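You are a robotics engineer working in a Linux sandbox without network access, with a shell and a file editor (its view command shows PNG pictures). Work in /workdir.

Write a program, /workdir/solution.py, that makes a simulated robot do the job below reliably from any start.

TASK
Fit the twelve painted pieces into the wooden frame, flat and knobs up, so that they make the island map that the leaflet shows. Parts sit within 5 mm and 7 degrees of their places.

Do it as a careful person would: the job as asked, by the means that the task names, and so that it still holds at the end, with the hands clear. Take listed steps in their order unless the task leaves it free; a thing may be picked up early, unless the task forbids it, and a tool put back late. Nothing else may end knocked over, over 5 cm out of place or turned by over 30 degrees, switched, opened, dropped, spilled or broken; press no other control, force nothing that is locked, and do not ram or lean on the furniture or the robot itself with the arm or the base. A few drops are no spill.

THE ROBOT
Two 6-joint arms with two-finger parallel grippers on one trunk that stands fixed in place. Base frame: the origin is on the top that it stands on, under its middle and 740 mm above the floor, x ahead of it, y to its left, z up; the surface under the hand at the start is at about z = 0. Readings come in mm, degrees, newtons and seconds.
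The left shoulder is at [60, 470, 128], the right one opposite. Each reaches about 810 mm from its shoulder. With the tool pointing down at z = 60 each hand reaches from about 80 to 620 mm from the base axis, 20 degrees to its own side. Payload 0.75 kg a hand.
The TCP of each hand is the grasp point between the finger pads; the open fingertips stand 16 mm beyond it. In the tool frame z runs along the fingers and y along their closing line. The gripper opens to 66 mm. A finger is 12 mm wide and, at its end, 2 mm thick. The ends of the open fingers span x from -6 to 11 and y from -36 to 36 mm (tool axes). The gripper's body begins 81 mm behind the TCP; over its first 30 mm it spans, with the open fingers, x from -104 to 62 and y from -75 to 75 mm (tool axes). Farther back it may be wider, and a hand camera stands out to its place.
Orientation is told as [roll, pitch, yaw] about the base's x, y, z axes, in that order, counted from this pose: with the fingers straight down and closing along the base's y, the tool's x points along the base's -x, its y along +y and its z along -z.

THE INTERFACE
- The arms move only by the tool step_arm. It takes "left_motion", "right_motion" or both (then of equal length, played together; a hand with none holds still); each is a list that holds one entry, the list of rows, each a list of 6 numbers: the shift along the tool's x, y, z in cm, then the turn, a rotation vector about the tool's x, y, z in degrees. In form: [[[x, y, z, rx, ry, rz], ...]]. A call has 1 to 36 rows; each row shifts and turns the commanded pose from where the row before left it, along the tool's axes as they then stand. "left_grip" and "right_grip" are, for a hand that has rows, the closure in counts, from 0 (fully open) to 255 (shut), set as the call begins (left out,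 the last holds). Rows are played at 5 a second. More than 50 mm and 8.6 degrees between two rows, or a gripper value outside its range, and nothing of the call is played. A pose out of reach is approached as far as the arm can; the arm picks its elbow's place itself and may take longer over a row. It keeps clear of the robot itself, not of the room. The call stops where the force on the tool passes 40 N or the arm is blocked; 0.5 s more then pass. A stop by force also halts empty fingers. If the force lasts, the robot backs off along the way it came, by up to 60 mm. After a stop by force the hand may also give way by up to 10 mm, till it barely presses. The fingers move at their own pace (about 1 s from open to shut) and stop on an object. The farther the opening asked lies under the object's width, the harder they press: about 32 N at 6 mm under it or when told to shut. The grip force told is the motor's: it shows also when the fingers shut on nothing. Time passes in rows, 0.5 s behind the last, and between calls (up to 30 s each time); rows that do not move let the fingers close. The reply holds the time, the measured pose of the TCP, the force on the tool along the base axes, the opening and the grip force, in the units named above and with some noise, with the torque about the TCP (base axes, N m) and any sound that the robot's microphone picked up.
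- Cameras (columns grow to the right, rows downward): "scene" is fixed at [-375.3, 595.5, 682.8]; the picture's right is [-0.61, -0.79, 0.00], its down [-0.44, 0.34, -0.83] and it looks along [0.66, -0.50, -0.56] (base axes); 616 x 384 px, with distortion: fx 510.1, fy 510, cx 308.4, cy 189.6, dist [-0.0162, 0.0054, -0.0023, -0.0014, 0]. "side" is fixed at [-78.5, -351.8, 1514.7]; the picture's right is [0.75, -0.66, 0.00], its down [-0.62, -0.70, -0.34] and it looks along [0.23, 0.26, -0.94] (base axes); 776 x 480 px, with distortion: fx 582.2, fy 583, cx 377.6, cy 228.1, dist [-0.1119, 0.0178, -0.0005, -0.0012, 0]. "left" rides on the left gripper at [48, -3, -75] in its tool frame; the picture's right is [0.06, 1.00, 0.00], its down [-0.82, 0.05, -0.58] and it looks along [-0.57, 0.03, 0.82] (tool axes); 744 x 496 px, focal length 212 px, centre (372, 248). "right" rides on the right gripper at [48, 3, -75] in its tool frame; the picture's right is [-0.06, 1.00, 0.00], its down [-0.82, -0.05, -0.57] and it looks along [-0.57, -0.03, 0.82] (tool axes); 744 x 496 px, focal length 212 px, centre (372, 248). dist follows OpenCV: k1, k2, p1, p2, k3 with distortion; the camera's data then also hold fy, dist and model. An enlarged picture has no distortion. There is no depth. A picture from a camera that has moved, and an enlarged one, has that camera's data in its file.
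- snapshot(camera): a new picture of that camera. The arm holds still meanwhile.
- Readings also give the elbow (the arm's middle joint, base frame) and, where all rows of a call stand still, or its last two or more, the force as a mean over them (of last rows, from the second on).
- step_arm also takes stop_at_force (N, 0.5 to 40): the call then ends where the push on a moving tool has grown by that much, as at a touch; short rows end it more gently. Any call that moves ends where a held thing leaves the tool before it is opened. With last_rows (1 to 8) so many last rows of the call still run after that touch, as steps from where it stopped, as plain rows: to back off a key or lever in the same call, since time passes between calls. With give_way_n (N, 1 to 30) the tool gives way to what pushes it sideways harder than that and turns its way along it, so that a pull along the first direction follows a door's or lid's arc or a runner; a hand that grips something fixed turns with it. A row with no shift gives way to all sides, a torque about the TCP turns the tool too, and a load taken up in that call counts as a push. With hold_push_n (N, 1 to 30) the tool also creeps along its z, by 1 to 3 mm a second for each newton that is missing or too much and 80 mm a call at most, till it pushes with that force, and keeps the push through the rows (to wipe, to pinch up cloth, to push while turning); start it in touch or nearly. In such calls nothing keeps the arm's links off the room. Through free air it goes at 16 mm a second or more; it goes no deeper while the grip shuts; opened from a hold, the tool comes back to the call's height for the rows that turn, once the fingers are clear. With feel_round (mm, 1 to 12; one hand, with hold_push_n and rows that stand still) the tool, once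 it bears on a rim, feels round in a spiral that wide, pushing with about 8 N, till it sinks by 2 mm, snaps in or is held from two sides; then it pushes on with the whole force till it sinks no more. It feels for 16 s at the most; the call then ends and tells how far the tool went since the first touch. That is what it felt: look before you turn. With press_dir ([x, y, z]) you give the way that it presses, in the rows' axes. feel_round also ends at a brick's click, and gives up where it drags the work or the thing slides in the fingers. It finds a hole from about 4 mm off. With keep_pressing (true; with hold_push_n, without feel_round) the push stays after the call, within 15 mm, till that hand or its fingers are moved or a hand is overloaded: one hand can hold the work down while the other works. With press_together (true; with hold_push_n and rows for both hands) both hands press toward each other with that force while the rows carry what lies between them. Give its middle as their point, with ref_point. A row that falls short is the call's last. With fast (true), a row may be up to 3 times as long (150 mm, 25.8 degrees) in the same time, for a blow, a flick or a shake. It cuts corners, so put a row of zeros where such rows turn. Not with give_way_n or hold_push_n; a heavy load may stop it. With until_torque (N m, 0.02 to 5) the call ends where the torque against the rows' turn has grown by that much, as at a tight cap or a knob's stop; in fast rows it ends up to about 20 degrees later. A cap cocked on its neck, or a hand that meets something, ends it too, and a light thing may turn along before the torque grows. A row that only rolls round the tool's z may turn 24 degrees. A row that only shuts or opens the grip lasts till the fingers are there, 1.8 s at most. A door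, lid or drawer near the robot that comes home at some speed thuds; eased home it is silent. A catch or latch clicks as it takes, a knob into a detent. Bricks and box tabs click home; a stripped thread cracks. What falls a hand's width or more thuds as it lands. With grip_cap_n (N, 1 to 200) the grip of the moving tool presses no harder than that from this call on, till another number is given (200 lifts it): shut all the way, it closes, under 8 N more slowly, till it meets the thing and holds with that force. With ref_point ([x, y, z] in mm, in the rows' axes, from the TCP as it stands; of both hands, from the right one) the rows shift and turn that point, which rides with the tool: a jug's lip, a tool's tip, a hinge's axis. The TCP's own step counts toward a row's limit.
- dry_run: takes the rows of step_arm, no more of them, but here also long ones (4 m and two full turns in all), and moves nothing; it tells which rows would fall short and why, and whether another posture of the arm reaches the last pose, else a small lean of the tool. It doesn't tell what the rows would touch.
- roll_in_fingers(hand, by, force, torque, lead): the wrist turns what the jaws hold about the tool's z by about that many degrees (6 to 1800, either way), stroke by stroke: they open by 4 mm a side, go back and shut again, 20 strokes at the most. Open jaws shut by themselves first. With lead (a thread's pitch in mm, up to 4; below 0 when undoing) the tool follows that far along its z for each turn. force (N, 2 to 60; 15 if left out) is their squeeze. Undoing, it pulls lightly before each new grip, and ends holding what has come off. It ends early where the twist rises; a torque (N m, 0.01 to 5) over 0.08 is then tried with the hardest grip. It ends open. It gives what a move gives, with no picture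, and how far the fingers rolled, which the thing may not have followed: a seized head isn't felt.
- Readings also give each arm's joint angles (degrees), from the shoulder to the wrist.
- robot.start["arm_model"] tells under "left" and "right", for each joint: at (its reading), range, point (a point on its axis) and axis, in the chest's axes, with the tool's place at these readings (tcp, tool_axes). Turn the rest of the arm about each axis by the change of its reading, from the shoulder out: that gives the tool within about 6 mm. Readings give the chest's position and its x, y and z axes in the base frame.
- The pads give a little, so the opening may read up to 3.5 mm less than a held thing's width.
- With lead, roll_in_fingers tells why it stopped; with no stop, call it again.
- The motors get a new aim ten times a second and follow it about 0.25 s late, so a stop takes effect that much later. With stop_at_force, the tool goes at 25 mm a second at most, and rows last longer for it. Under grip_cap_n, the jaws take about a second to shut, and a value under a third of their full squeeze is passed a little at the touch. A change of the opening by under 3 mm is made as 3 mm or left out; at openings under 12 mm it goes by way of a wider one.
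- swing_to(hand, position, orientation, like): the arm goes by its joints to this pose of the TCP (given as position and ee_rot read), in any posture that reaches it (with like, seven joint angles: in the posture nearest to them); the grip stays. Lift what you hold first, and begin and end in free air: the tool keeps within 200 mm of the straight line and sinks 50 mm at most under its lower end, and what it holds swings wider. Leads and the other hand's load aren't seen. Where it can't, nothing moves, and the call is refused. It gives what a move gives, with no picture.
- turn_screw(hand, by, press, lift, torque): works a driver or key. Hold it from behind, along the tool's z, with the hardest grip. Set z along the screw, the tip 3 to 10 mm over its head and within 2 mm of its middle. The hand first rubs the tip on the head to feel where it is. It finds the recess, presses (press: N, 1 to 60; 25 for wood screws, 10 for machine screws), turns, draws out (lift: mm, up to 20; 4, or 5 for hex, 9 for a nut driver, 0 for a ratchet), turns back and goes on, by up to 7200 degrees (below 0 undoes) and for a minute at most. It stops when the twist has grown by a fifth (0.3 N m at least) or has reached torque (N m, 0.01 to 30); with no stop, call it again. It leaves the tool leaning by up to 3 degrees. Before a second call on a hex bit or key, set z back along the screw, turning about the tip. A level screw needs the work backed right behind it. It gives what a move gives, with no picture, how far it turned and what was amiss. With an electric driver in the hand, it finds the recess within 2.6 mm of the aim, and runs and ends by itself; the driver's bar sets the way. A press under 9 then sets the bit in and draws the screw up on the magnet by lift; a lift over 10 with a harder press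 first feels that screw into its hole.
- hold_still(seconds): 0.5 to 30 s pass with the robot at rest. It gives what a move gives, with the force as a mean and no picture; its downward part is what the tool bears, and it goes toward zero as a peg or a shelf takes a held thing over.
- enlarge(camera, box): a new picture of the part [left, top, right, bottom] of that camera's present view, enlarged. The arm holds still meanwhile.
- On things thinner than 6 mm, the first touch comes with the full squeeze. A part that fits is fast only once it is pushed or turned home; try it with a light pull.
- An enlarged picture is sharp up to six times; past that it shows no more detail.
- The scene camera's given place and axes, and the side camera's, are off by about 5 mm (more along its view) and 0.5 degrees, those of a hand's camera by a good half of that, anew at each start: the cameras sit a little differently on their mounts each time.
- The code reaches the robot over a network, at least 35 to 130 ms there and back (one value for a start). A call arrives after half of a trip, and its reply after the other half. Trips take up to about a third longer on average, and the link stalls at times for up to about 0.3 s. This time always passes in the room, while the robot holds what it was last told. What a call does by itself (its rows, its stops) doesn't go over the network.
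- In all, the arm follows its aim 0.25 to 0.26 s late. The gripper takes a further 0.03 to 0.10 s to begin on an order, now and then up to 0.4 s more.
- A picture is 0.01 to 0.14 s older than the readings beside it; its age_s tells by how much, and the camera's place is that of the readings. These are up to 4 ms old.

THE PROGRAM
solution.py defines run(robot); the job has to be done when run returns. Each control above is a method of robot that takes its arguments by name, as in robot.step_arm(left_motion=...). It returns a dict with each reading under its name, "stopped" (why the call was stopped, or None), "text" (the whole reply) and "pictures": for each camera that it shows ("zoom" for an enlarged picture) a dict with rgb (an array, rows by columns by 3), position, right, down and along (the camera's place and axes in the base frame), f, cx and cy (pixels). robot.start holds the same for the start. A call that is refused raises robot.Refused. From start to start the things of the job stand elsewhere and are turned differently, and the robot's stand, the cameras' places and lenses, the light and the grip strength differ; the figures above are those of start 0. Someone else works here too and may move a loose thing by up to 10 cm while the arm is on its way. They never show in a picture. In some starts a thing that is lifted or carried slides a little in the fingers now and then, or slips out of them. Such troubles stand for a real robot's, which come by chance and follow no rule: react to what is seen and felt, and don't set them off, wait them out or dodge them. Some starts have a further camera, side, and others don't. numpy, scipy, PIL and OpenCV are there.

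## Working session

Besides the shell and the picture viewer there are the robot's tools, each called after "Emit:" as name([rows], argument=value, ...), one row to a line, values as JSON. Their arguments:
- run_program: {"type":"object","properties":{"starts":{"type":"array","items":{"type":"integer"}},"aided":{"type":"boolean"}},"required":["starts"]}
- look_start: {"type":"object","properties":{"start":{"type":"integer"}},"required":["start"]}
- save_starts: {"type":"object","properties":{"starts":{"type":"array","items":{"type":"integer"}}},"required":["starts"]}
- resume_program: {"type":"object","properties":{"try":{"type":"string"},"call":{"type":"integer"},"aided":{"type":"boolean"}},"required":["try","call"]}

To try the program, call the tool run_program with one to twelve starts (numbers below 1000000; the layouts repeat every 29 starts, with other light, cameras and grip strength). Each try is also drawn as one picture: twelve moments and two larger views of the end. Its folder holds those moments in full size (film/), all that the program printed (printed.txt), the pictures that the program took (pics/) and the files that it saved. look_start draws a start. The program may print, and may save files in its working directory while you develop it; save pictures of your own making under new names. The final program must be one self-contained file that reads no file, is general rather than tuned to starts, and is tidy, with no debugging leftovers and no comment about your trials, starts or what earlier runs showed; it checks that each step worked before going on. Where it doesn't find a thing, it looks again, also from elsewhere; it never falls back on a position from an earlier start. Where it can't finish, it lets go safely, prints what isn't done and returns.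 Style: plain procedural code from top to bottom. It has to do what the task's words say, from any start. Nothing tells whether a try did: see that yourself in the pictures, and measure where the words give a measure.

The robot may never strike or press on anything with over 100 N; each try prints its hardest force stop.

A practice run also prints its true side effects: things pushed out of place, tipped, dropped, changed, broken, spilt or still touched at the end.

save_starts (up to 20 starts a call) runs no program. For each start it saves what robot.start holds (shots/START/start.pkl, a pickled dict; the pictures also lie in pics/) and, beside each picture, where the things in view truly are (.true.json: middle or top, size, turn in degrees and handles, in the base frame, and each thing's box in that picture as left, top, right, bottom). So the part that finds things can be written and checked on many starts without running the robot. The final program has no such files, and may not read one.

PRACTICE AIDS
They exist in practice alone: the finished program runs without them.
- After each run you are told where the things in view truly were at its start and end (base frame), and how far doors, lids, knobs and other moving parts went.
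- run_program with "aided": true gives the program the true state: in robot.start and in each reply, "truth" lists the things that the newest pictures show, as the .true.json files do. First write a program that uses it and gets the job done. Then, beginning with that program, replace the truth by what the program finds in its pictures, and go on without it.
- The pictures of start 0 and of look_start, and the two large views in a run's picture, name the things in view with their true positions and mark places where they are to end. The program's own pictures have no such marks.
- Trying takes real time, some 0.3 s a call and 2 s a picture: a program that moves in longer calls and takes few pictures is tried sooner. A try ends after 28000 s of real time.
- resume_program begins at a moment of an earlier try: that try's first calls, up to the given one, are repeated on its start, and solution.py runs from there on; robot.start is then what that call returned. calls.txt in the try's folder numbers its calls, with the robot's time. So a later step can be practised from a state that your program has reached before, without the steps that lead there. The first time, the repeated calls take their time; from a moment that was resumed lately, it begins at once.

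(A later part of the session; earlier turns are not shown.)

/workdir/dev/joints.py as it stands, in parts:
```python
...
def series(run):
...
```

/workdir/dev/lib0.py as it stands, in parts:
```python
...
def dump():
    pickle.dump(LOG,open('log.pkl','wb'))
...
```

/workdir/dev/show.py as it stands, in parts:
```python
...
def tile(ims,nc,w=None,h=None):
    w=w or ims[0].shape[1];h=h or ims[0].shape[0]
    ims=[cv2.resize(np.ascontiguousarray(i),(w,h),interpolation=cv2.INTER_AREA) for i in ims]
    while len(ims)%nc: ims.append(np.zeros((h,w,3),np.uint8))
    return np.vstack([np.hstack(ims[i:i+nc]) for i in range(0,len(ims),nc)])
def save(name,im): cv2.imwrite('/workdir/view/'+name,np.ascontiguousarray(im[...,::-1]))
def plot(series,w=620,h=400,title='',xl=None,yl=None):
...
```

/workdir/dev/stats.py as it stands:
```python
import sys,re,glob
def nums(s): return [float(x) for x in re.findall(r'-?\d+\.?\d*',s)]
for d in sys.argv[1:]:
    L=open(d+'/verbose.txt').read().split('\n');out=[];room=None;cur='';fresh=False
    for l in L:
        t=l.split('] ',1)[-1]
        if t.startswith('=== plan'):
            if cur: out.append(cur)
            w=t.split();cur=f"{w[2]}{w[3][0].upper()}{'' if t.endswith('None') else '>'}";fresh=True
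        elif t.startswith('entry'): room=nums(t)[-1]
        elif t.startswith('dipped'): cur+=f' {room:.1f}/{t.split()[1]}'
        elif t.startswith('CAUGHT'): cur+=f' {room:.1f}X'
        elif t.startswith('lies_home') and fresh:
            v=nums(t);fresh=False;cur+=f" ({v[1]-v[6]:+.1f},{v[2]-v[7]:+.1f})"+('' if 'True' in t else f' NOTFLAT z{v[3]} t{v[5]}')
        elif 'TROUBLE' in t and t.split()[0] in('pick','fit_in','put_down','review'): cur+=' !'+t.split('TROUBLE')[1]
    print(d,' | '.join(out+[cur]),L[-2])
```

```bash
cd /workdir && ls runs/015_start2 runs/015_start2/film; du -sh runs; df -h /workdir /tmp | head; head -c 3000 runs/015_start2/verbose.txt; wc runs/015_start2/*.txt
```

```text
runs/015_start2:
calls.pkl
calls.txt
film
film.png
pics
printed.txt
solution.py
verbose.txt

runs/015_start2/film:
00_0s.png
01_42s.png
02_83s.png
03_125s.png
04_176s.png
05_246s.png
06_382s.png
07_523s.png
08_684s.png
09_805s.png
10_940s.png
11_1086s.png
1.8G	runs
Filesystem      Size  Used Avail Use% Mounted on
/dev/vda        252G  3.5G   78G   5% /
/dev/vda        252G  3.5G   78G   5% /
[9 4s] match_frame 0.72 [300.  -6.   0. -93.   0.]
[9 4s] sight_frame (array([298.84,  -3.84,   3.3 , -92.7 ,   0.02]), 1497, 0.91) [0.15 0.08 0.25 0.22 0.1  0.06]
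[13 6s] sight_frame (array([298.72, -11.72,   1.24, -92.68,   0.75]), 745, 0.93) [0.18 0.45 0.48 0.22 0.39 0.09]
[17 8s] sight_frame (array([309.94, -11.86,  -0.22, -90.88,   0.24]), 656, 1.0) [0.4  0.63 1.44 1.69 0.14 0.08]
[21 10s] sight_frame (array([310.4 ,  -9.76,  -0.07, -89.88,   0.24]), 552, 0.99) [0.14 0.19 0.3  0.25 0.13 0.08]
[26 14s] sight_frame (array([310.31, -10.13,   0.39, -89.97,   0.13]), 605, 0.99) [0.59 0.12 0.49 0.42 0.22 0.08]
[30 15s] sight_frame (array([309.87,  -9.83,  -0.12, -89.88,   0.13]), 590, 1.0) [0.22 0.21 0.59 0.22 0.33 0.11]
[34 17s] sight_frame (array([310.17, -10.  ,   0.14, -89.99,   0.26]), 613, 1.0) [0.22 0.17 0.5  0.49 0.31 0.12]
[34 17s] calibrated left [[-0.   -0.22 -0.09  0.44 -0.53 -2.29 -0.   -0.   -1.01  2.67  2.07  4.78 -0.03  0.12 -0.27]
 [-0.   -0.   -0.   -0.    0.   -0.   -0.    0.   -0.   -0.   -0.    0.   -0.   -0.    0.  ]] [310.    -9.74   0.   -89.99   0.  ] [179.09 153.12 112.21] 
 [[-0.08 -0.2   0.19  0.14  0.06 -0.01]
 [ 0.06 -0.05 -0.11  0.07  0.05 -0.01]
 [ 0.02  0.05  0.02  0.11  0.02  0.02]
 [ 0.09 -0.06  0.11  0.15 -0.02 -0.02]
 [-0.23 -0.15 -0.31  0.14  0.03 -0.  ]
 [ 0.08  0.24  0.05  0.11 -0.01 -0.05]
 [-0.15 -0.09 -0.15  0.24  0.11  0.01]]
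[40 20s] match_frame 0.76 [300.  -9.   0. -90.   0.]
[40 20s] sight_frame (array([298.65, -11.6 ,   3.04, -90.72,   1.74]), 1516, 0.92) [0.13 0.08 0.25 0.22 0.1  0.06]
[44 23s] sight_frame (array([309.94, -10.99,  -0.22, -89.95,   0.34]), 787, 0.98) [0.15 0.26 0.33 0.19 0.27 0.08]
[48 25s] sight_frame (array([306.51, -16.82,  -0.53, -89.32,   0.36]), 607, 1.0) [0.52 0.66 1.16 1.53 0.16 0.08]
[52 28s] sight_frame None None
[56 30s] sight_frame (array([309.73, -10.01,  -0.01, -90.  ,   0.21]), 663, 1.0) [12.3   5.06 18.13  1.91  4.41  1.23]
[61 33s] sight_frame (array([310.  , -10.41,  -0.16, -89.96,   0.08]), 638, 1.0) [0.68 1.08 3.34 0.63 1.52 0.46]
[65 36s] sight_frame (array([309.63, -10.26,   0.08, -89.99,   0.06]), 669, 1.0) [0.19 0.15 0.46 0.46 0.33 0.11]
[65 36s] calibrated right [[-0.04 -0.22 -0.09  0.44 -0.53 -2.29  0.02 -0.09 -1.    2.67  2.07  4.78 -0.03  0.12 -0.27]
 [ 0.59 -0.27 -0.11 -1.55 -0.96 -0.7  -0.02  0.09 -0.17  0.28 -1.83  0.35 -0.09  0.14 -0.  ]] [309.67 -10.02   0.   -90.03   0.  ] [182.7  161.21 121.69] 
 [[-0.09 -0.03  0.05  0.06 -0.02 -0.  ]
 [ 0.19 -0.14 -0.    0.06 -0.01  0.03]
 [-0.17  0.22  0.52 -0.71 -0.08 -0.01]
 [-0.02  0.02 -0.02  0.14 -0.02  0.02]
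 [-0.11  0.07  0.08  0.02  0.05  0.01]
 [-0.08  0.06 -0.05  0.06 -0.01 -0.01]]
[68 41s] leaflet [582.15 -46.16   0.   -90.03   0.  ]
[71 45s] cands [(0.79, 8, [85.0, -165.0, -88.0]), (0.76, 6, [157.0, 141.0, 96.0]), (0.57, 3, [82.0, -165.0, 88.0]), (0.54, 4, [235.0, -501.0, 120.0]), (0.51, 7, [259.0, -285.0, 8.0]), (0.48, 11, [88.0, -165.0, -144.0]), (0.48, 0, [82.0, -162.0, 0.0]), (0.46, 10, [241.0, -48 1262  5048 26512 runs/015_start2/calls.txt
    2    19    90 runs/015_start2/printed.txt
  775  8975 54904 runs/015_start2/verbose.txt
 2039 14042 81506 total
```

```bash
cd /workdir && python3 dev/stats.py runs/015_start{2,3,4} && grep -n "settle False" runs/015_start{2,3,4}/verbose.txt | head -20 && sed -n '/=== plan 1 /,/=== plan 2 /p' runs/015_start3/verbose.txt | cut -c1-200
```

```text
runs/015_start2 0R 2.5/16 (+0.8,+0.3) | 1L 2.5/23 (+1.4,-1.4) | 2R 2.5/14 (+1.6,-0.2) | 3L 1.5/109 (-0.3,-0.6) | 4R> | 4L 2.4/13 (+1.8,-3.0) NOTFLAT z2.88 t2.3 | 3R 2.0/16 (+2.0,-0.8) | 4L 2.3/13 (-0.3,-1.8) | 5L 2.6/16 (+0.3,-1.1) | 6L 1.7/21 (+0.5,-0.8) | 7R 2.3/18 (+0.6,-0.8) | 8R 0.7/26 (-0.2,+0.0) | 9L 1.3/15 (+1.0,-0.5) | 10L -1.1X -0.6/115 (+0.6,+0.5) | 11R 1.1/20 (+2.4,-2.5) [1262 647s] end sim time 1086.2
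runs/015_start3 0R 2.5/16 (+1.1,-0.6) | 1L 2.5/21 (+0.9,+0.0) | 2R 2.5/27 (+0.3,+0.7) | 3L> | 3R 1.9/16 (+0.1,+0.3) | 4R 2.5/17 (+0.6,-0.9) | 5L> | 5R 2.6/42 (+0.6,+0.1) | 6R 1.3/19 (+0.3,-0.5) | 7R 2.5/13 (-0.4,-0.8) | 8R 0.9/20 (+0.0,+0.4) | 9L 1.9/18 (+0.2,+0.6) | 10L -0.9/35 (-0.5,-2.9) | 11R 0.7/55 (+0.1,-0.6) [911 474s] end sim time 875.0
runs/015_start4 0R 2.5/24 (-0.3,-0.1) | 1L 2.5/13 (+0.7,-0.7) | 2R 2.5/24 (+0.2,+0.5) | 3L> | 3R 1.9/17 (+1.8,+1.3) | 4R 2.0/13 (+0.6,-3.4) | 5L 2.5/17 (+1.4,-2.1) | 6L 2.2/13 (+0.9,-1.1) | 7R 2.1/16 (+0.7,-0.8) | 8R 0.4/157 (+0.9,-0.4) | 9L 0.9/30 (+1.3,-1.1) | 10L -0.2/38 (-0.4,-0.1) NOTFLAT z-2.24 t0.86 | 10R 0.9/15 (+0.2,-0.0) | 11R 0.5/22 (-0.5,-1.1) [1043 536s] end sim time 919.2
runs/015_start2/verbose.txt:162:[237 114s] settle False 5 0.35 [ 0.94  0.75  0.    0.41 -0.01  0.11] -0.39
runs/015_start2/verbose.txt:222:[340 152s] settle False 25 0.39 [ 0.86  0.26  0.   -0.07  0.15  0.18] -5.01
runs/015_start2/verbose.txt:228:[368 161s] settle False 25 0.39 [ 0.72 -0.7   0.   -0.04 -0.19 -0.15] -3.66
runs/015_start2/verbose.txt:258:[426 180s] settle False 5 0.35 [ 0.51  0.41  0.   -0.31 -0.74 -0.  ] -1.01
runs/015_start2/verbose.txt:305:[499 211s] settle False 5 0.35 [ 1.95  1.73  0.    1.23 -0.25  0.13] -0.94
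runs/015_start2/verbose.txt:358:[564 241s] settle False 5 0.35 [ 0.95  1.91  0.    0.82 -0.1   0.16] -0.51
runs/015_start2/verbose.txt:393:[607 260s] settle False 5 0.35 [ 0.92  0.55  0.   -0.37 -0.54  0.3 ] 0.31
runs/015_start2/verbose.txt:429:[656 284s] settle False 5 0.35 [ 0.78 -0.16  0.    0.05 -0.22 -0.19] -0.34
runs/015_start2/verbose.txt:466:[711 314s] settle False 5 0.35 [ 0.55 -0.3   0.   -0.1  -0.55 -0.1 ] -0.02
runs/015_start2/verbose.txt:502:[764 339s] settle False 5 0.35 [ 1.15 -0.    0.    0.76 -0.76 -0.23] -0.38
runs/015_start2/verbose.txt:544:[820 367s] settle False 5 0.35 [ 0.14  0.36 -0.   -0.02  0.29  0.45] -0.4
runs/015_start2/verbose.txt:580:[866 394s] settle False 5 0.35 [ 1.04  0.66  0.    0.24 -0.1  -0.02] -0.66
runs/015_start2/verbose.txt:604:[918 421s] settle False 25 0.25 [ 1.02 -1.73  0.   -0.3  -0.16  0.02] -4.1
runs/015_start2/verbose.txt:610:[946 433s] settle False 25 0.25 [-1.82 -0.34  0.   -0.33 -0.36  0.13] -0.42
runs/015_start2/verbose.txt:628:[1003 462s] settle False 25 0.25 [ 0.09 -0.01  0.    0.4   0.14 -0.24] -2.33
runs/015_start2/verbose.txt:634:[1031 475s] settle False 25 0.25 [ 0.1  -0.89  0.   -0.63 -0.42 -0.04] -3.51
runs/015_start2/verbose.txt:647:[1067 499s] settle False 25 0.25 [ 1.19  0.63  0.   -0.19 -0.36 -0.09] -3.43
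runs/015_start2/verbose.txt:653:[1095 514s] settle False 25 0.25 [-0.25 -0.77  0.    0.06  0.12 -0.28] -2.82
runs/015_start2/verbose.txt:659:[1123 531s] settle False 25 0.25 [-0.86  0.75  0.    0.63  0.47  0.09] -0.03
runs/015_start2/verbose.txt:683:[1159 554s] settle False 5 0.35 [-0.23 -0.37  0.    0.    0.31  0.11] -1.5
[185 98s] === plan 1 left (36, -12) None
[190 101s]   fit_piece 1 (array([ 272.78,  207.39,   -0.05, -117.69,    0.08]), 134, 0.93)
[190 101s] fit_loose 1 (array([ 272.78,  207.39,   -0.05, -117.69,    0.08]), 134, 0.93)
[190 101s] paint marks 429 144
[194 102s] settle True 3 1.0 [ 0.37  0.23  0.   -0.09 -0.13 -0.09] -0.27
[195 102s] sink 1 -1.99 [-0.9, 0.2, 2.0]
[200 104s]   fit_piece 1 (array([ 272.32,  209.32,   61.65, -117.76,    0.33]), 472, 0.98)
[200 104s] hold 10.7 [-0.58 -0.14 -2.57 -0.39 -0.39  0.33]
[204 106s]   fit_piece 1 (array([407.62, -24.84,  50.74, -89.65,   1.13]), 474, 0.98)
[204 106s] hold 10.7 [-0.55 -0.11 -2.56 -0.31 -0.37  0.29]
[204 106s] tray [361.92 -57.04   0.07 -89.53   0.15]
[204 106s] piece in tray [ 0.38 -2.46 34.77 -0.11  1.26]
[204 106s] entry [ 2.2 -1.8  0.   0.   0. ] 2.52
[208 108s]   fit_piece 1 (array([406.83, -24.33,  22.06, -89.31,   1.02]), 473, 0.98)
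[208 108s] hold 10.7 [-0.53 -0.12 -2.55 -0.31 -0.44  0.3 ]
[208 108s] tray [361.65 -57.02   0.14 -89.73   0.23]
[208 108s] piece in tray [-0.35 -3.01  5.9   0.42  1.23]
[208 108s] entry [ 2.2 -1.6  0.   0.   0. ] 2.5
[219 111s] settle True 11 0.8 [-0.02 -0.25  0.   -0.03  0.08  0.05] -2.29
[222 113s]   fit_piece 1 (array([408.72, -27.22,  27.41, -89.71,   0.72]), 471, 0.98)
[222 113s] hold 10.7 [-0.53 -0.12 -2.57 -0.29 -0.5   0.22]
[222 113s] tray [361.56 -56.57  -0.14 -89.78   0.24]
[222 113s] piece in tray [ 2.98 -1.05 11.52  0.07  0.48]
[222 113s] entry [ 2.2 -1.6  0.   0.   0. ] 2.52
[223 113s] sink 1 -3.53 [0.4, -0.1, 6.3]
[226 114s]   fit_piece 1 (array([407.21, -26.15,  15.76, -89.67,   0.17]), 471, 0.99)
[226 114s] hold 10.7 [-0.49 -0.09 -2.59 -0.27 -0.74  0.16]
[226 114s] tray [361.4  -57.04   0.44 -89.89   0.33]
[226 114s] piece in tray [ 1.35 -2.53 -0.51  0.21  0.42]
[226 114s] dipped 21
[231 116s] settle False 5 0.35 [ 2.53  1.66  0.    0.04 -0.35  0.29] -0.17
[231 116s] sink 0 -0.16 [0.4, -3.7, 4.9]
[237 118s] tray [362.26 -55.47   0.08 -89.66   0.49]
[237 118s]   fit_piece 1 (array([410.99, -23.19,  15.97, -89.66,   0.13]), 562, 0.98)
[237 118s] lies_home 1 True [ 0.08  0.38  0.29 -0.    0.62] packed [-0.84  0.36]
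[237 118s] seats [(0, [0.8, -0.0, 0.0]), (1, [0.1, 0.3, -0.1])]
[237 118s] === plan 2 right (132, 0) None
```

```bash
cd /workdir && python3 dev/joints.py runs/015_start3 186 237 | cut -c1-200; python3 dev/joints.py runs/015_start2 893 946 | cut -c1-200
```

```text
186 r 20 dc -42.83 63.09 60.32 -16.80 21.13 42.55 | dq -42.45 64.37 59.68 -16.57 20.82 42.56 | lead -0.17  0.78 -0.09 -0.15  0.21  0.22 z 217.9 [4.5, 0.5, 2.3]
187 l 13 dc -40.26 -15.99 10.33 -8.83 -35.83 36.79 | dq -39.43 -16.42 10.12 -9.25 -35.78 37.67 | lead -0.32  0.14 -0.95  0.08 -0.26 -0.12 z 87.0 [-3.4, 3.6, -0.5]
188 l 1 dc  0.00  0.00 -0.00  0.00  0.00  0.00 | dq  0.00 -0.10 -0.11  0.00  0.01 -0.00 | lead -0.32  0.24 -0.84  0.08 -0.28 -0.12 z 87.0 [-3.0, 3.6, 0.6]
191 l 2 dc -0.22 -5.66  5.48 -1.63 -9.73  2.16 | dq -0.44 -5.67  4.32 -1.27 -9.21  1.77 | lead -0.10  0.25  0.32 -0.28 -0.80  0.28 z 38.2 [1.3, -1.0, 3.2]
192 l 1 dc  0.50  1.87  0.89 -0.49 -2.44  0.67 | dq  0.07  1.01  1.14 -0.32 -2.79  0.49 | lead  0.33  1.11  0.07 -0.46 -0.45  0.46 z 40.3 [4.0, -4.7, -1.7]
193 l 1 dc -0.31 -1.84 -1.36  0.41  0.40 -0.41 | dq  0.03 -0.93 -0.61 -0.10  0.10  0.05 | lead -0.01  0.21 -0.68  0.05 -0.14 -0.01 z 37.7 [-3.6, 2.6, -0.3]
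194 l 1 dc  0.03  1.62 -0.11 -0.10  0.10  0.05 | dq -0.02  0.68 -0.06 -0.07 -0.08 -0.06 | lead  0.05  1.15 -0.73  0.02  0.03  0.11 z 42.0 [1.5, -1.4, -4.1]
195 l 1 dc -0.02 -3.05  0.59 -0.07 -0.08 -0.06 | dq  0.02 -2.09 -0.12 -0.07  0.10  0.03 | lead -0.00  0.20 -0.02  0.02 -0.14  0.01 z 30.3 [-0.9, 0.2, 2.0]
196 l 1 dc  0.00  0.00  0.00  0.00  0.00  0.00 | dq -0.03 -0.08  0.09 -0.29 -0.16  0.32 | lead  0.03  0.28 -0.11  0.31  0.02 -0.30 z 29.6 [0.1, -0.1, 3.5]
197 l 3 dc  0.29  8.58 -5.74  2.53 12.34 -3.24 | dq  0.10  7.69 -4.90  2.72 12.16 -3.44 | lead  0.22  1.17 -0.95  0.11  0.20 -0.10 z 90.8 [0.5, -0.6, -4.3]
198 l 1 dc  0.00  0.00  0.00  0.00 -0.00  0.00 | dq  0.01  0.04 -0.07  0.01  0.10 -0.01 | lead  0.21  1.14 -0.88  0.10  0.09 -0.09 z 91.3 [1.2, -0.8, -4.7]
201 l 11 dc -8.60 -53.84 -81.51  8.60 27.01 -41.29 | dq -8.39 -53.16 -81.43  8.67 27.01 -41.30 | lead -0.00  0.46 -0.97  0.03  0.09 -0.08 z 80.9 [-6.8, 11.2, -2.4]
202 l 1 dc  0.00 -0.00 -0.00  0.00  0.00 -0.00 | dq -0.00 -0.01 -0.02  0.00 -0.09  0.00 | lead  0.00  0.47 -0.95  0.02  0.18 -0.08 z 81.0 [-8.2, 10.4, -2.2]
205 l 1 dc  0.33  1.37  6.19 -0.66 -5.96 -0.28 | dq  0.13 -0.15  5.14 -0.57 -5.42 -0.17 | lead  0.20  1.98  0.10 -0.06 -0.36 -0.19 z 52.9 [6.4, -9.8, 0.9]
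206 l 1 dc  0.00  0.00  0.00 -0.00 -0.00  0.00 | dq  0.05  0.03  0.15 -0.01 -0.12  0.06 | lead  0.16  1.95 -0.05 -0.05 -0.24 -0.25 z 52.4 [7.7, -10.7, -0.2]
209 l 1 dc -0.44 -0.53 -1.38  0.00  0.20  1.03 | dq -0.15  0.11 -0.86  0.06  0.09  0.43 | lead -0.14  1.31 -0.57 -0.10 -0.13  0.35 z 58.5 [-4.4, 6.4, -1.5]
210 l 1 dc  0.53 -0.82  0.47  0.06  0.09 -0.32 | dq  0.20 -0.23 -0.33 -0.00  0.30 -0.02 | lead  0.19  0.73  0.22 -0.04 -0.34  0.05 z 57.8 [-2.9, 3.3, 1.3]
211 l 1 dc -0.61  1.71  2.25  0.72 -1.91 -0.02 | dq -0.20  0.11  2.34  0.57 -1.91  0.01 | lead -0.21  2.32  0.13  0.10 -0.34  0.03 z 46.4 [9.5, -12.6, -0.2]
212 l 1 dc -0.08  0.26 -0.99 -0.21  0.31  0.01 | dq -0.21  0.18 -0.13  0.14  0.00 -0.15 | lead -0.08  2.40 -0.74 -0.25 -0.03  0.19 z 49.0 [0.8, -1.3, -4.1]
213 l 1 dc  0.39  0.23 -0.08  0.14  0.00 -0.15 | dq  0.06  0.08 -0.35  0.02  0.24 -0.05 | lead  0.24  2.55 -0.46 -0.13 -0.26  0.09 z 51.8 [1.8, -4.0, -3.9]
214 l 1 dc -0.19  0.09  0.31  0.02  0.24 -0.05 | dq  0.04  0.44  0.41 -0.06 -0.28 -0.13 | lead  0.02  2.21 -0.56 -0.05  0.25  0.16 z 54.2 [7.1, -7.3, -1.6]
215 l 1 dc  0.04  0.15 -0.13 -0.06 -0.28 -0.13 | dq  0.03  0.00 -0.24  0.00  0.04  0.02 | lead  0.03  2.35 -0.46 -0.11 -0.07  0.01 z 55.6 [6.3, -9.3, -1.9]
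216 l 1 dc -0.20 -0.02  0.33  0.00  0.04  0.02 | dq -0.04  0.07  0.31 -0.10 -0.15 -0.00 | lead -0.13  2.26 -0.44 -0.00  0.12  0.04 z 54.6 [9.7, -14.0, -0.5]
217 l 1 dc  0.19  0.08 -0.16 -0.10 -0.15 -0.00 | dq -0.00  0.09 -0.00 -0.11  0.19  0.02 | lead  0.05  2.26 -0.60  0.00 -0.21  0.01 z 55.4 [3.1, -5.0, -3.0]
218 l 1 dc  0.25 -0.10 -0.29 -0.11  0.19  0.02 | dq  0.06  0.01 -0.05 -0.01 -0.14  0.07 | lead  0.25  2.15 -0.84 -0.10  0.11 -0.03 z 55.9 [2.1, -2.2, -2.8]
219 l 1 dc -0.19  0.07 -0.00 -0.01 -0.14  0.07 | dq  0.03  0.05 -0.13 -0.00  0.08  0.02 | lead  0.03  2.17 -0.72 -0.11 -0.10  0.01 z 57.1 [-0.3, 0.1, -3.5]
220 l 1 dc  0.00  0.00  0.00  0.00  0.00  0.00 | dq  0.00  0.08  0.06  0.00 -0.08  0.00 | lead  0.03  2.10 -0.78 -0.11 -0.02  0.01 z 57.6 [-0.9, 0.0, -3.9]
223 l 1 dc  0.03 -3.11  0.54  0.00 -0.01  0.03 | dq -0.00 -1.09  0.02 -0.15 -0.01  0.04 | lead  0.06  0.07 -0.26  0.05 -0.02 -0.00 z 46.1 [0.4, -0.1, 6.3]
224 l 1 dc -0.00  0.00  0.00 -0.00  0.00 -0.00 | dq -0.00 -0.07 -0.12  0.00  0.04 -0.01 | lead  0.06  0.14 -0.14  0.05 -0.06  0.00 z 46.0 [0.3, -1.4, 8.0]
227 l 1 dc  0.52  0.70  0.47 -0.15  0.04  0.93 | dq  0.06  0.07  0.13 -0.14 -0.15  0.21 | lead  0.53  0.78  0.20  0.03  0.12  0.73 z 46.1 [4.7, -7.8, 7.2]
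228 l 1 dc  0.22  0.07  0.13 -0.14 -0.15  0.28 | dq  0.03  0.01  0.02 -0.07  0.01  0.34 | lead  0.72  0.84  0.31 -0.04 -0.04  0.67 z 46.1 [-0.7, -1.6, 3.7]
229 l 1 dc  0.24  0.01  0.08 -0.07  0.01 -0.50 | dq  0.06 -0.01 -0.01 -0.12  0.01  0.09 | lead  0.90  0.85  0.41  0.01 -0.03  0.07 z 46.1 [4.1, -9.0, 6.7]
230 l 1 dc  0.20 -0.01  0.09 -0.12  0.01  0.09 | dq  0.05  0.15  0.31 -0.12 -0.25  0.10 | lead  1.05  0.69  0.19  0.01  0.22  0.07 z 46.1 [6.2, -11.5, 7.9]
231 l 1 dc  0.20  0.15  0.14 -0.12 -0.25  0.10 | dq  0.06  0.09  0.22 -0.12 -0.12  0.10 | lead  1.19  0.75  0.11  0.01  0.09  0.07 z 45.9 [0.4, -3.7, 4.9]
232 l 1 dc  0.00  0.00  0.00  0.00  0.00  0.00 | dq  0.89 -0.03  0.29 -0.18  0.07 -0.15 | lead  0.30  0.78 -0.18  0.19  0.03  0.22 z 43.9 [2.0, -3.4, 2.3]
233 l 2 dc -1.33  2.20 -7.45  0.19  7.83  0.21 | dq -0.91  0.92 -6.28  0.27  7.44  0.29 | lead -0.11  2.06 -1.35  0.12  0.41  0.13 z 85.5 [1.1, -1.3, -2.4]
234 l 1 dc  0.00 -0.00 -0.00 -0.00  0.00  0.00 | dq -0.01  0.08 -0.52  0.09  0.40  0.04 | lead -0.10  1.99 -0.83  0.03  0.01  0.09 z 89.1 [-1.2, 1.8, -2.9]
235 l 1 dc  0.00 -0.00 -0.00  0.00  0.00 -0.00 | dq  0.01 -0.02 -0.12 -0.00  0.09  0.00 | lead -0.10  2.01 -0.71  0.03 -0.08  0.09 z 89.5 [0.4, 0.2, -3.1]
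[  5.21 100.54 102.42   2.12  89.19   1.09]
894 l 1 dc -0.69  1.83  1.11  1.22 -1.41 -0.91 | dq -0.63  0.42  1.85  1.13 -1.84 -0.66 | lead  0.06  2.02 -0.89  0.01  0.18 -0.42 z 52.1 [6.4, -14.0, -0.2]
895 l 1 dc  0.39  0.33 -0.11 -0.18  0.04  0.32 | dq  0.21  0.36  0.18  0.06 -0.13 -0.00 | lead  0.24  1.99 -1.18 -0.23  0.35 -0.09 z 54.6 [4.6, -10.6, -2.3]
896 l 1 dc -0.34 -0.91 -0.13  0.06 -0.13 -0.00 | dq -0.08  0.04  0.30 -0.04 -0.40 -0.07 | lead -0.02  1.04 -1.61 -0.13  0.62 -0.02 z 53.4 [2.8, -7.0, -0.7]
897 l 1 dc  0.30  1.21  0.14 -0.04 -0.40 -0.07 | dq  0.11  0.03 -0.21  0.00  0.25  0.10 | lead  0.17  2.22 -1.26 -0.17 -0.02 -0.20 z 54.8 [-0.1, 0.0, -4.6]
898 l 1 dc -0.28 -0.13 -0.30  0.00  0.25 -0.34 | dq  0.06  0.08 -0.38 -0.03  0.09 -0.44 | lead -0.17  2.00 -1.19 -0.14  0.13 -0.10 z 57.5 [0.0, -0.6, -3.1]
899 l 1 dc -0.11 -0.93 -0.06 -0.03  0.09  0.67 | dq -0.19 -0.02 -0.11 -0.16 -0.22  0.74 | lead -0.10  1.09 -1.14 -0.01  0.44 -0.17 z 57.9 [-2.4, 3.5, -1.2]
900 l 1 dc  0.41  1.00  1.38 -0.16 -0.22 -0.37 | dq  0.18  0.04  0.43 -0.16  0.10  0.01 | lead  0.13  2.05 -0.19 -0.01  0.12 -0.56 z 56.1 [5.1, -11.4, 0.1]
901 l 1 dc -0.26 -0.98 -1.22 -0.16  0.10 -0.14 | dq -0.06 -0.01 -0.58  0.03  0.12 -0.38 | lead -0.07  1.09 -0.82 -0.19  0.10 -0.32 z 59.0 [-4.2, 9.7, -2.0]
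902 l 1 dc  0.27 -0.01  1.00  0.03  0.12  0.43 | dq -0.01  0.08  0.52  0.02 -0.08 -0.00 | lead  0.21  0.99 -0.34 -0.19  0.30  0.12 z 57.1 [-0.1, -0.9, 0.3]
903 l 1 dc  0.05  0.08 -0.83  0.02 -0.08  0.09 | dq  0.11 -0.21 -1.12  0.02  0.69  0.09 | lead  0.15  1.28 -0.06 -0.18 -0.47  0.12 z 60.9 [-4.1, 8.7, 0.1]
904 l 1 dc -0.31 -1.30  0.21  0.02  0.69 -0.25 | dq -0.01 -1.52 -0.96 -0.14  1.08 -0.10 | lead -0.15  1.51  1.11 -0.03 -0.86 -0.03 z 51.3 [-4.0, 11.4, -0.2]
905 l 1 dc  0.16  1.13 -1.36 -0.14  1.08  0.32 | dq -0.01 -0.01 -1.40  0.01  1.40  0.26 | lead  0.02  2.65  1.15 -0.18 -1.18  0.03 z 58.5 [-3.1, 5.5, -2.3]
906 l 1 dc -0.29  0.61  1.61  0.50 -1.31 -0.62 | dq -0.16 -0.05  1.00  0.10 -1.23 -0.05 | lead -0.10  3.31  1.76  0.23 -1.26 -0.54 z 52.8 [6.0, -14.8, -0.5]
907 l 1 dc  0.40 -0.71 -1.07 -0.35  1.36  0.34 | dq -0.04  0.15  0.47  0.12  0.45 -0.36 | lead  0.34  2.45  0.23 -0.24 -0.34  0.16 z 51.9 [-0.7, 0.4, -3.5]
908 l 1 dc  0.08 -0.25 -1.64  0.12  0.45  0.10 | dq  0.07  0.00 -0.86  0.04  0.20  0.06 | lead  0.34  2.20 -0.55 -0.16 -0.09  0.19 z 56.3 [-1.4, 3.1, -2.4]
909 l 1 dc  0.00  0.93  2.77  0.04 -2.03  0.07 | dq  0.08  0.70  2.17 -0.01 -2.06  0.12 | lead  0.26  2.44  0.05 -0.11 -0.06  0.14 z 51.7 [5.8, -14.7, 1.1]
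910 l 1 dc -0.44  0.11 -0.73 -0.01  0.23 -0.31 | dq -0.09 -0.07 -0.17 -0.05  0.18 -0.09 | lead -0.09  2.62 -0.51 -0.07 -0.01 -0.08 z 51.9 [3.4, -6.1, -3.1]
911 l 1 dc  0.43 -0.10 -0.13 -0.05  0.18  0.35 | dq  0.11  0.15  0.14  0.05 -0.08  0.10 | lead  0.23  2.37 -0.78 -0.17  0.24  0.17 z 52.6 [-1.0, 0.8, -2.8]
912 l 1 dc -0.41  0.04 -0.09  0.05 -0.08 -0.33 | dq -0.01  0.03 -0.03 -0.00  0.05 -0.01 | lead -0.17  2.39 -0.84 -0.12  0.11 -0.15 z 53.0 [0.0, -0.3, -4.0]
913 l 1 dc -0.07 -0.03 -0.16 -0.00  0.05 -0.01 | dq -0.13  0.09 -0.18 -0.04  0.13 -0.13 | lead -0.11  2.26 -0.82 -0.08  0.04 -0.03 z 54.8 [-0.4, 2.0, -3.2]
914 l 1 dc  0.44 -0.07 -0.13 -0.04  0.13  0.34 | dq  0.20 -0.11 -0.32 -0.05  0.30  0.20 | lead  0.13  2.30 -0.63 -0.07 -0.13  0.10 z 55.4 [-0.1, 0.4, -4.2]
915 l 1 dc -0.37 -0.17 -0.20 -0.05  0.30 -0.28 | dq -0.09  0.12  0.16  0.05 -0.13  0.00 | lead -0.15  2.02 -0.98 -0.17  0.30 -0.18 z 55.7 [3.4, -6.0, -1.0]
916 l 1 dc -0.03  0.07 -0.06  0.05 -0.13  0.00 | dq -0.01 -0.00 -0.06 -0.00  0.06 -0.01 | lead -0.17  2.09 -0.98 -0.12  0.11 -0.16 z 56.0 [3.1, -5.0, -2.8]
917 l 1 dc -0.04 -1.02 -0.11 -0.00  0.06 -0.01 | dq -0.04 -0.04 -0.44 -0.04  0.26 -0.04 | lead -0.17  1.12 -0.65 -0.08 -0.10 -0.14 z 57.9 [-3.5, 9.4, -1.7]
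918 l 1 dc  0.38 -0.04  0.84 -0.04  0.26 -0.04 | dq -0.02  0.07  0.95  0.06 -0.38 -0.02 | lead  0.23  1.00 -0.76 -0.18  0.55 -0.16 z 53.7 [2.6, -7.9, 1.7]
919 l 1 dc  0.00  0.00  0.00  0.00  0.00  0.00 | dq  0.04 -0.03 -0.01 -0.05  0.07  0.05 | lead  0.19  1.03 -0.76 -0.13  0.48 -0.20 z 53.5 [3.1, -6.9, 1.8]
922 l 1 dc -0.42  1.08 -0.60  0.01 -0.31 -0.47 | dq -0.11  0.01 -0.20  0.04  0.11 -0.72 | lead -0.12  2.10 -1.15 -0.15  0.06  0.05 z 54.6 [-0.4, 1.4, -3.4]
923 l 1 dc  0.40 -1.02 -0.34  0.04  0.11  0.58 | dq -0.01 -0.03 -0.25 -0.02  0.09  0.59 | lead  0.29  1.10 -1.25 -0.09  0.08  0.04 z 55.6 [-0.4, 1.3, -1.7]
924 l 1 dc  0.07 -0.03 -0.24 -0.02  0.09 -0.12 | dq  0.07 -0.01 -0.18 -0.04  0.03 -0.03 | lead  0.30  1.09 -1.31 -0.08  0.14 -0.05 z 56.4 [-2.9, 8.1, -3.1]
925 l 1 dc  0.01 -0.01 -0.13 -0.04  0.03 -0.03 | dq  0.02  0.03  0.01  0.05 -0.07 -0.09 | lead  0.29  1.05 -1.45 -0.17  0.24  0.01 z 56.6 [-1.1, 2.9, -0.9]
926 l 1 dc -0.46  0.03  0.02  0.05 -0.07 -0.09 | dq -0.01  0.02 -0.17  0.01 -0.03 -0.01 | lead -0.16  1.05 -1.25 -0.13  0.20 -0.07 z 57.7 [-2.9, 8.0, -2.2]
927 l 1 dc -0.05  0.02  1.28  0.01 -0.03 -0.01 | dq -0.04  0.06  0.32 -0.05 -0.18  0.07 | lead -0.16  1.02 -0.30 -0.07  0.34 -0.15 z 56.6 [1.7, -2.2, 1.1]
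928 l 1 dc  0.53  0.06 -1.04 -0.05 -0.18  0.07 | dq  0.05 -0.10 -0.41  0.01  0.09 -0.15 | lead  0.31  1.17 -0.93 -0.13  0.08  0.07 z 57.8 [-2.0, 7.6, -1.9]
929 l 1 dc -0.50  0.93  1.13  0.01  0.09  0.16 | dq -0.28  0.05  0.01 -0.01  0.26  0.02 | lead  0.10  2.05  0.19 -0.10 -0.09  0.21 z 58.2 [3.7, -9.0, -0.1]
930 l 1 dc  0.49 -0.98 -0.66 -0.01  0.26  0.12 | dq  0.21  0.01  0.16 -0.05 -0.06  0.21 | lead  0.39  1.06 -0.63 -0.07  0.23  0.11 z 57.5 [1.3, -3.6, 0.9]
931 l 1 dc  0.06  0.01 -0.56 -0.05 -0.06 -0.16 | dq  0.03 -0.00  0.02  0.01 -0.24 -0.17 | lead  0.41  1.08 -1.21 -0.13  0.41  0.12 z 57.4 [-1.3, 1.9, -0.5]
932 l 1 dc  0.06 -0.00  1.44  0.01 -0.24  0.14 | dq  0.03  0.01  0.54  0.01  0.05  0.04 | lead  0.44  1.07 -0.30 -0.13  0.12  0.23 z 54.7 [1.7, -6.0, 1.3]
933 l 1 dc  0.01  0.01 -1.36  0.01  0.05 -0.25 | dq  0.11 -0.11 -1.78  0.06  0.77 -0.22 | lead  0.34  1.19  0.11 -0.17 -0.60  0.20 z 62.8 [-4.3, 10.3, -0.9]
934 l 1 dc -0.54  1.63  2.39  0.53 -1.49  0.17 | dq -0.30  0.16  2.36  0.43 -1.94  0.07 | lead  0.10  2.66  0.14 -0.07 -0.14  0.30 z 52.1 [6.9, -14.5, -0.9]
935 l 1 dc  0.29 -0.03  0.06 -0.11  0.32 -0.29 | dq  0.07  0.22  0.43  0.04 -0.07  0.06 | lead  0.32  2.41 -0.22 -0.22  0.24 -0.05 z 52.0 [6.0, -14.7, -0.6]
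936 l 1 dc -0.34  0.04 -0.93  0.04 -0.07  0.06 | dq  0.01  0.14 -0.56  0.02  0.47  0.00 | lead -0.03  2.31 -0.60 -0.20 -0.30  0.01 z 56.2 [-0.5, 2.1, -4.7]
937 l 1 dc -0.08 -1.24 -0.28  0.02  0.47 -0.37 | dq -0.10 -0.03 -0.20 -0.18  0.07 -0.07 | lead -0.01  1.10 -0.67 -0.01  0.10 -0.29 z 57.0 [-3.0, 7.9, -1.6]
938 l 1 dc  0.44 -0.03  0.30 -0.18  0.07  0.28 | dq  0.08 -0.03  0.12 -0.05 -0.06 -0.11 | lead  0.35  1.11 -0.49 -0.14  0.23  0.11 z 56.1 [2.3, -7.3, 1.2]
939 l 1 dc  0.02  1.00 -0.27 -0.05 -0.06  0.34 | dq  0.03 -0.01 -0.08  0.04  0.20 -0.08 | lead  0.34  2.12 -0.68 -0.22 -0.03  0.53 z 56.4 [2.3, -5.8, -2.1]
940 l 1 dc -0.38 -1.04 -0.20  0.04  0.20  0.17 | dq -0.01 -0.02 -0.08  0.04  0.20  0.68 | lead -0.02  1.10 -0.80 -0.23 -0.03  0.02 z 56.6 [-1.3, 4.9, -1.6]
941 l 1 dc -0.05 -0.02 -0.28  0.04  0.20 -0.74 | dq -0.04  0.02 -0.05 -0.23  0.06 -0.31 | lead -0.03  1.05 -1.03  0.04  0.12 -0.41 z 57.1 [-1.2, 4.1, -1.9]
942 l 1 dc  0.52  0.02 -0.22 -0.23  0.06  0.34 | dq  0.27 -0.09 -0.45 -0.04  0.23 -0.03 | lead  0.21  1.16 -0.80 -0.15 -0.06 -0.05 z 58.6 [-2.4, 6.1, -0.9]
943 l 1 dc -0.40 -1.09 -0.16 -0.04  0.23 -0.03 | dq -0.18 -0.18  0.07 -0.00 -0.26 -0.18 | lead -0.01  0.25 -1.03 -0.19  0.43  0.11 z 56.5 [-2.1, 3.6, 0.8]
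944 l 1 dc  0.32  1.89  1.06 -0.00 -0.26  0.31 | dq  0.00  0.08  0.61 -0.08 -0.00  0.02 | lead  0.31  2.06 -0.58 -0.11  0.17  0.40 z 54.1 [5.5, -13.5, -1.0]
945 l 1 dc  0.08 -0.99 -0.94 -0.08 -0.00  0.19 | dq  0.01 -0.03 -0.24  0.07 -0.10  0.30 | lead  0.38  1.11 -1.28 -0.26  0.27  0.28 z 55.0 [-3.2, 7.2, -2.4]
946 l 1 dc  0.04  1.04 -0.08  0.07 -0.10 -0.31 | dq  0.25 -0.03 -0.54 -0.07  0.24  0.25 | lead  0.17  2.18 -0.82 -0.12 -0.07 -0.27 z 57.5 [-1.0, 2.7, -3.9]
[  6.4  100.66 102.2    1.5   88.52  -2.44]
```

```bash
cd /workdir && cat > /tmp/l1.py <<'E'
import sys;sys.path.insert(0,'/workdir/dev')
from joints import *
from show import *
S=[]
for r in ['014_start0']+[f'015_start{i}' for i in (1,2,3,4)]: S+=series('runs/'+r)
pickle.dump([{k:v for k,v in vars(s).items() if k!='arm'} for s in S],open('/tmp/S.pkl','wb'))
ims=[]
for j in range(6):
    ser=[]
    for way in (1,-1):
        T=[s for s in S if (s.q-s.q0)[j]*way>0.15 and s.rows<=2 and s.z>48 and abs((s.c-s.q)[j])<4]
        ser.append(([s.q[2] for s in T],[(s.c-s.q)[j] for s in T],1))
    ims.append(plot(ser,title=f'joint {j} lead vs bend',w=600,h=330))
save('a.png',tile(ims,2))
E
python3 /tmp/l1.py
```

```text
(no output)
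```

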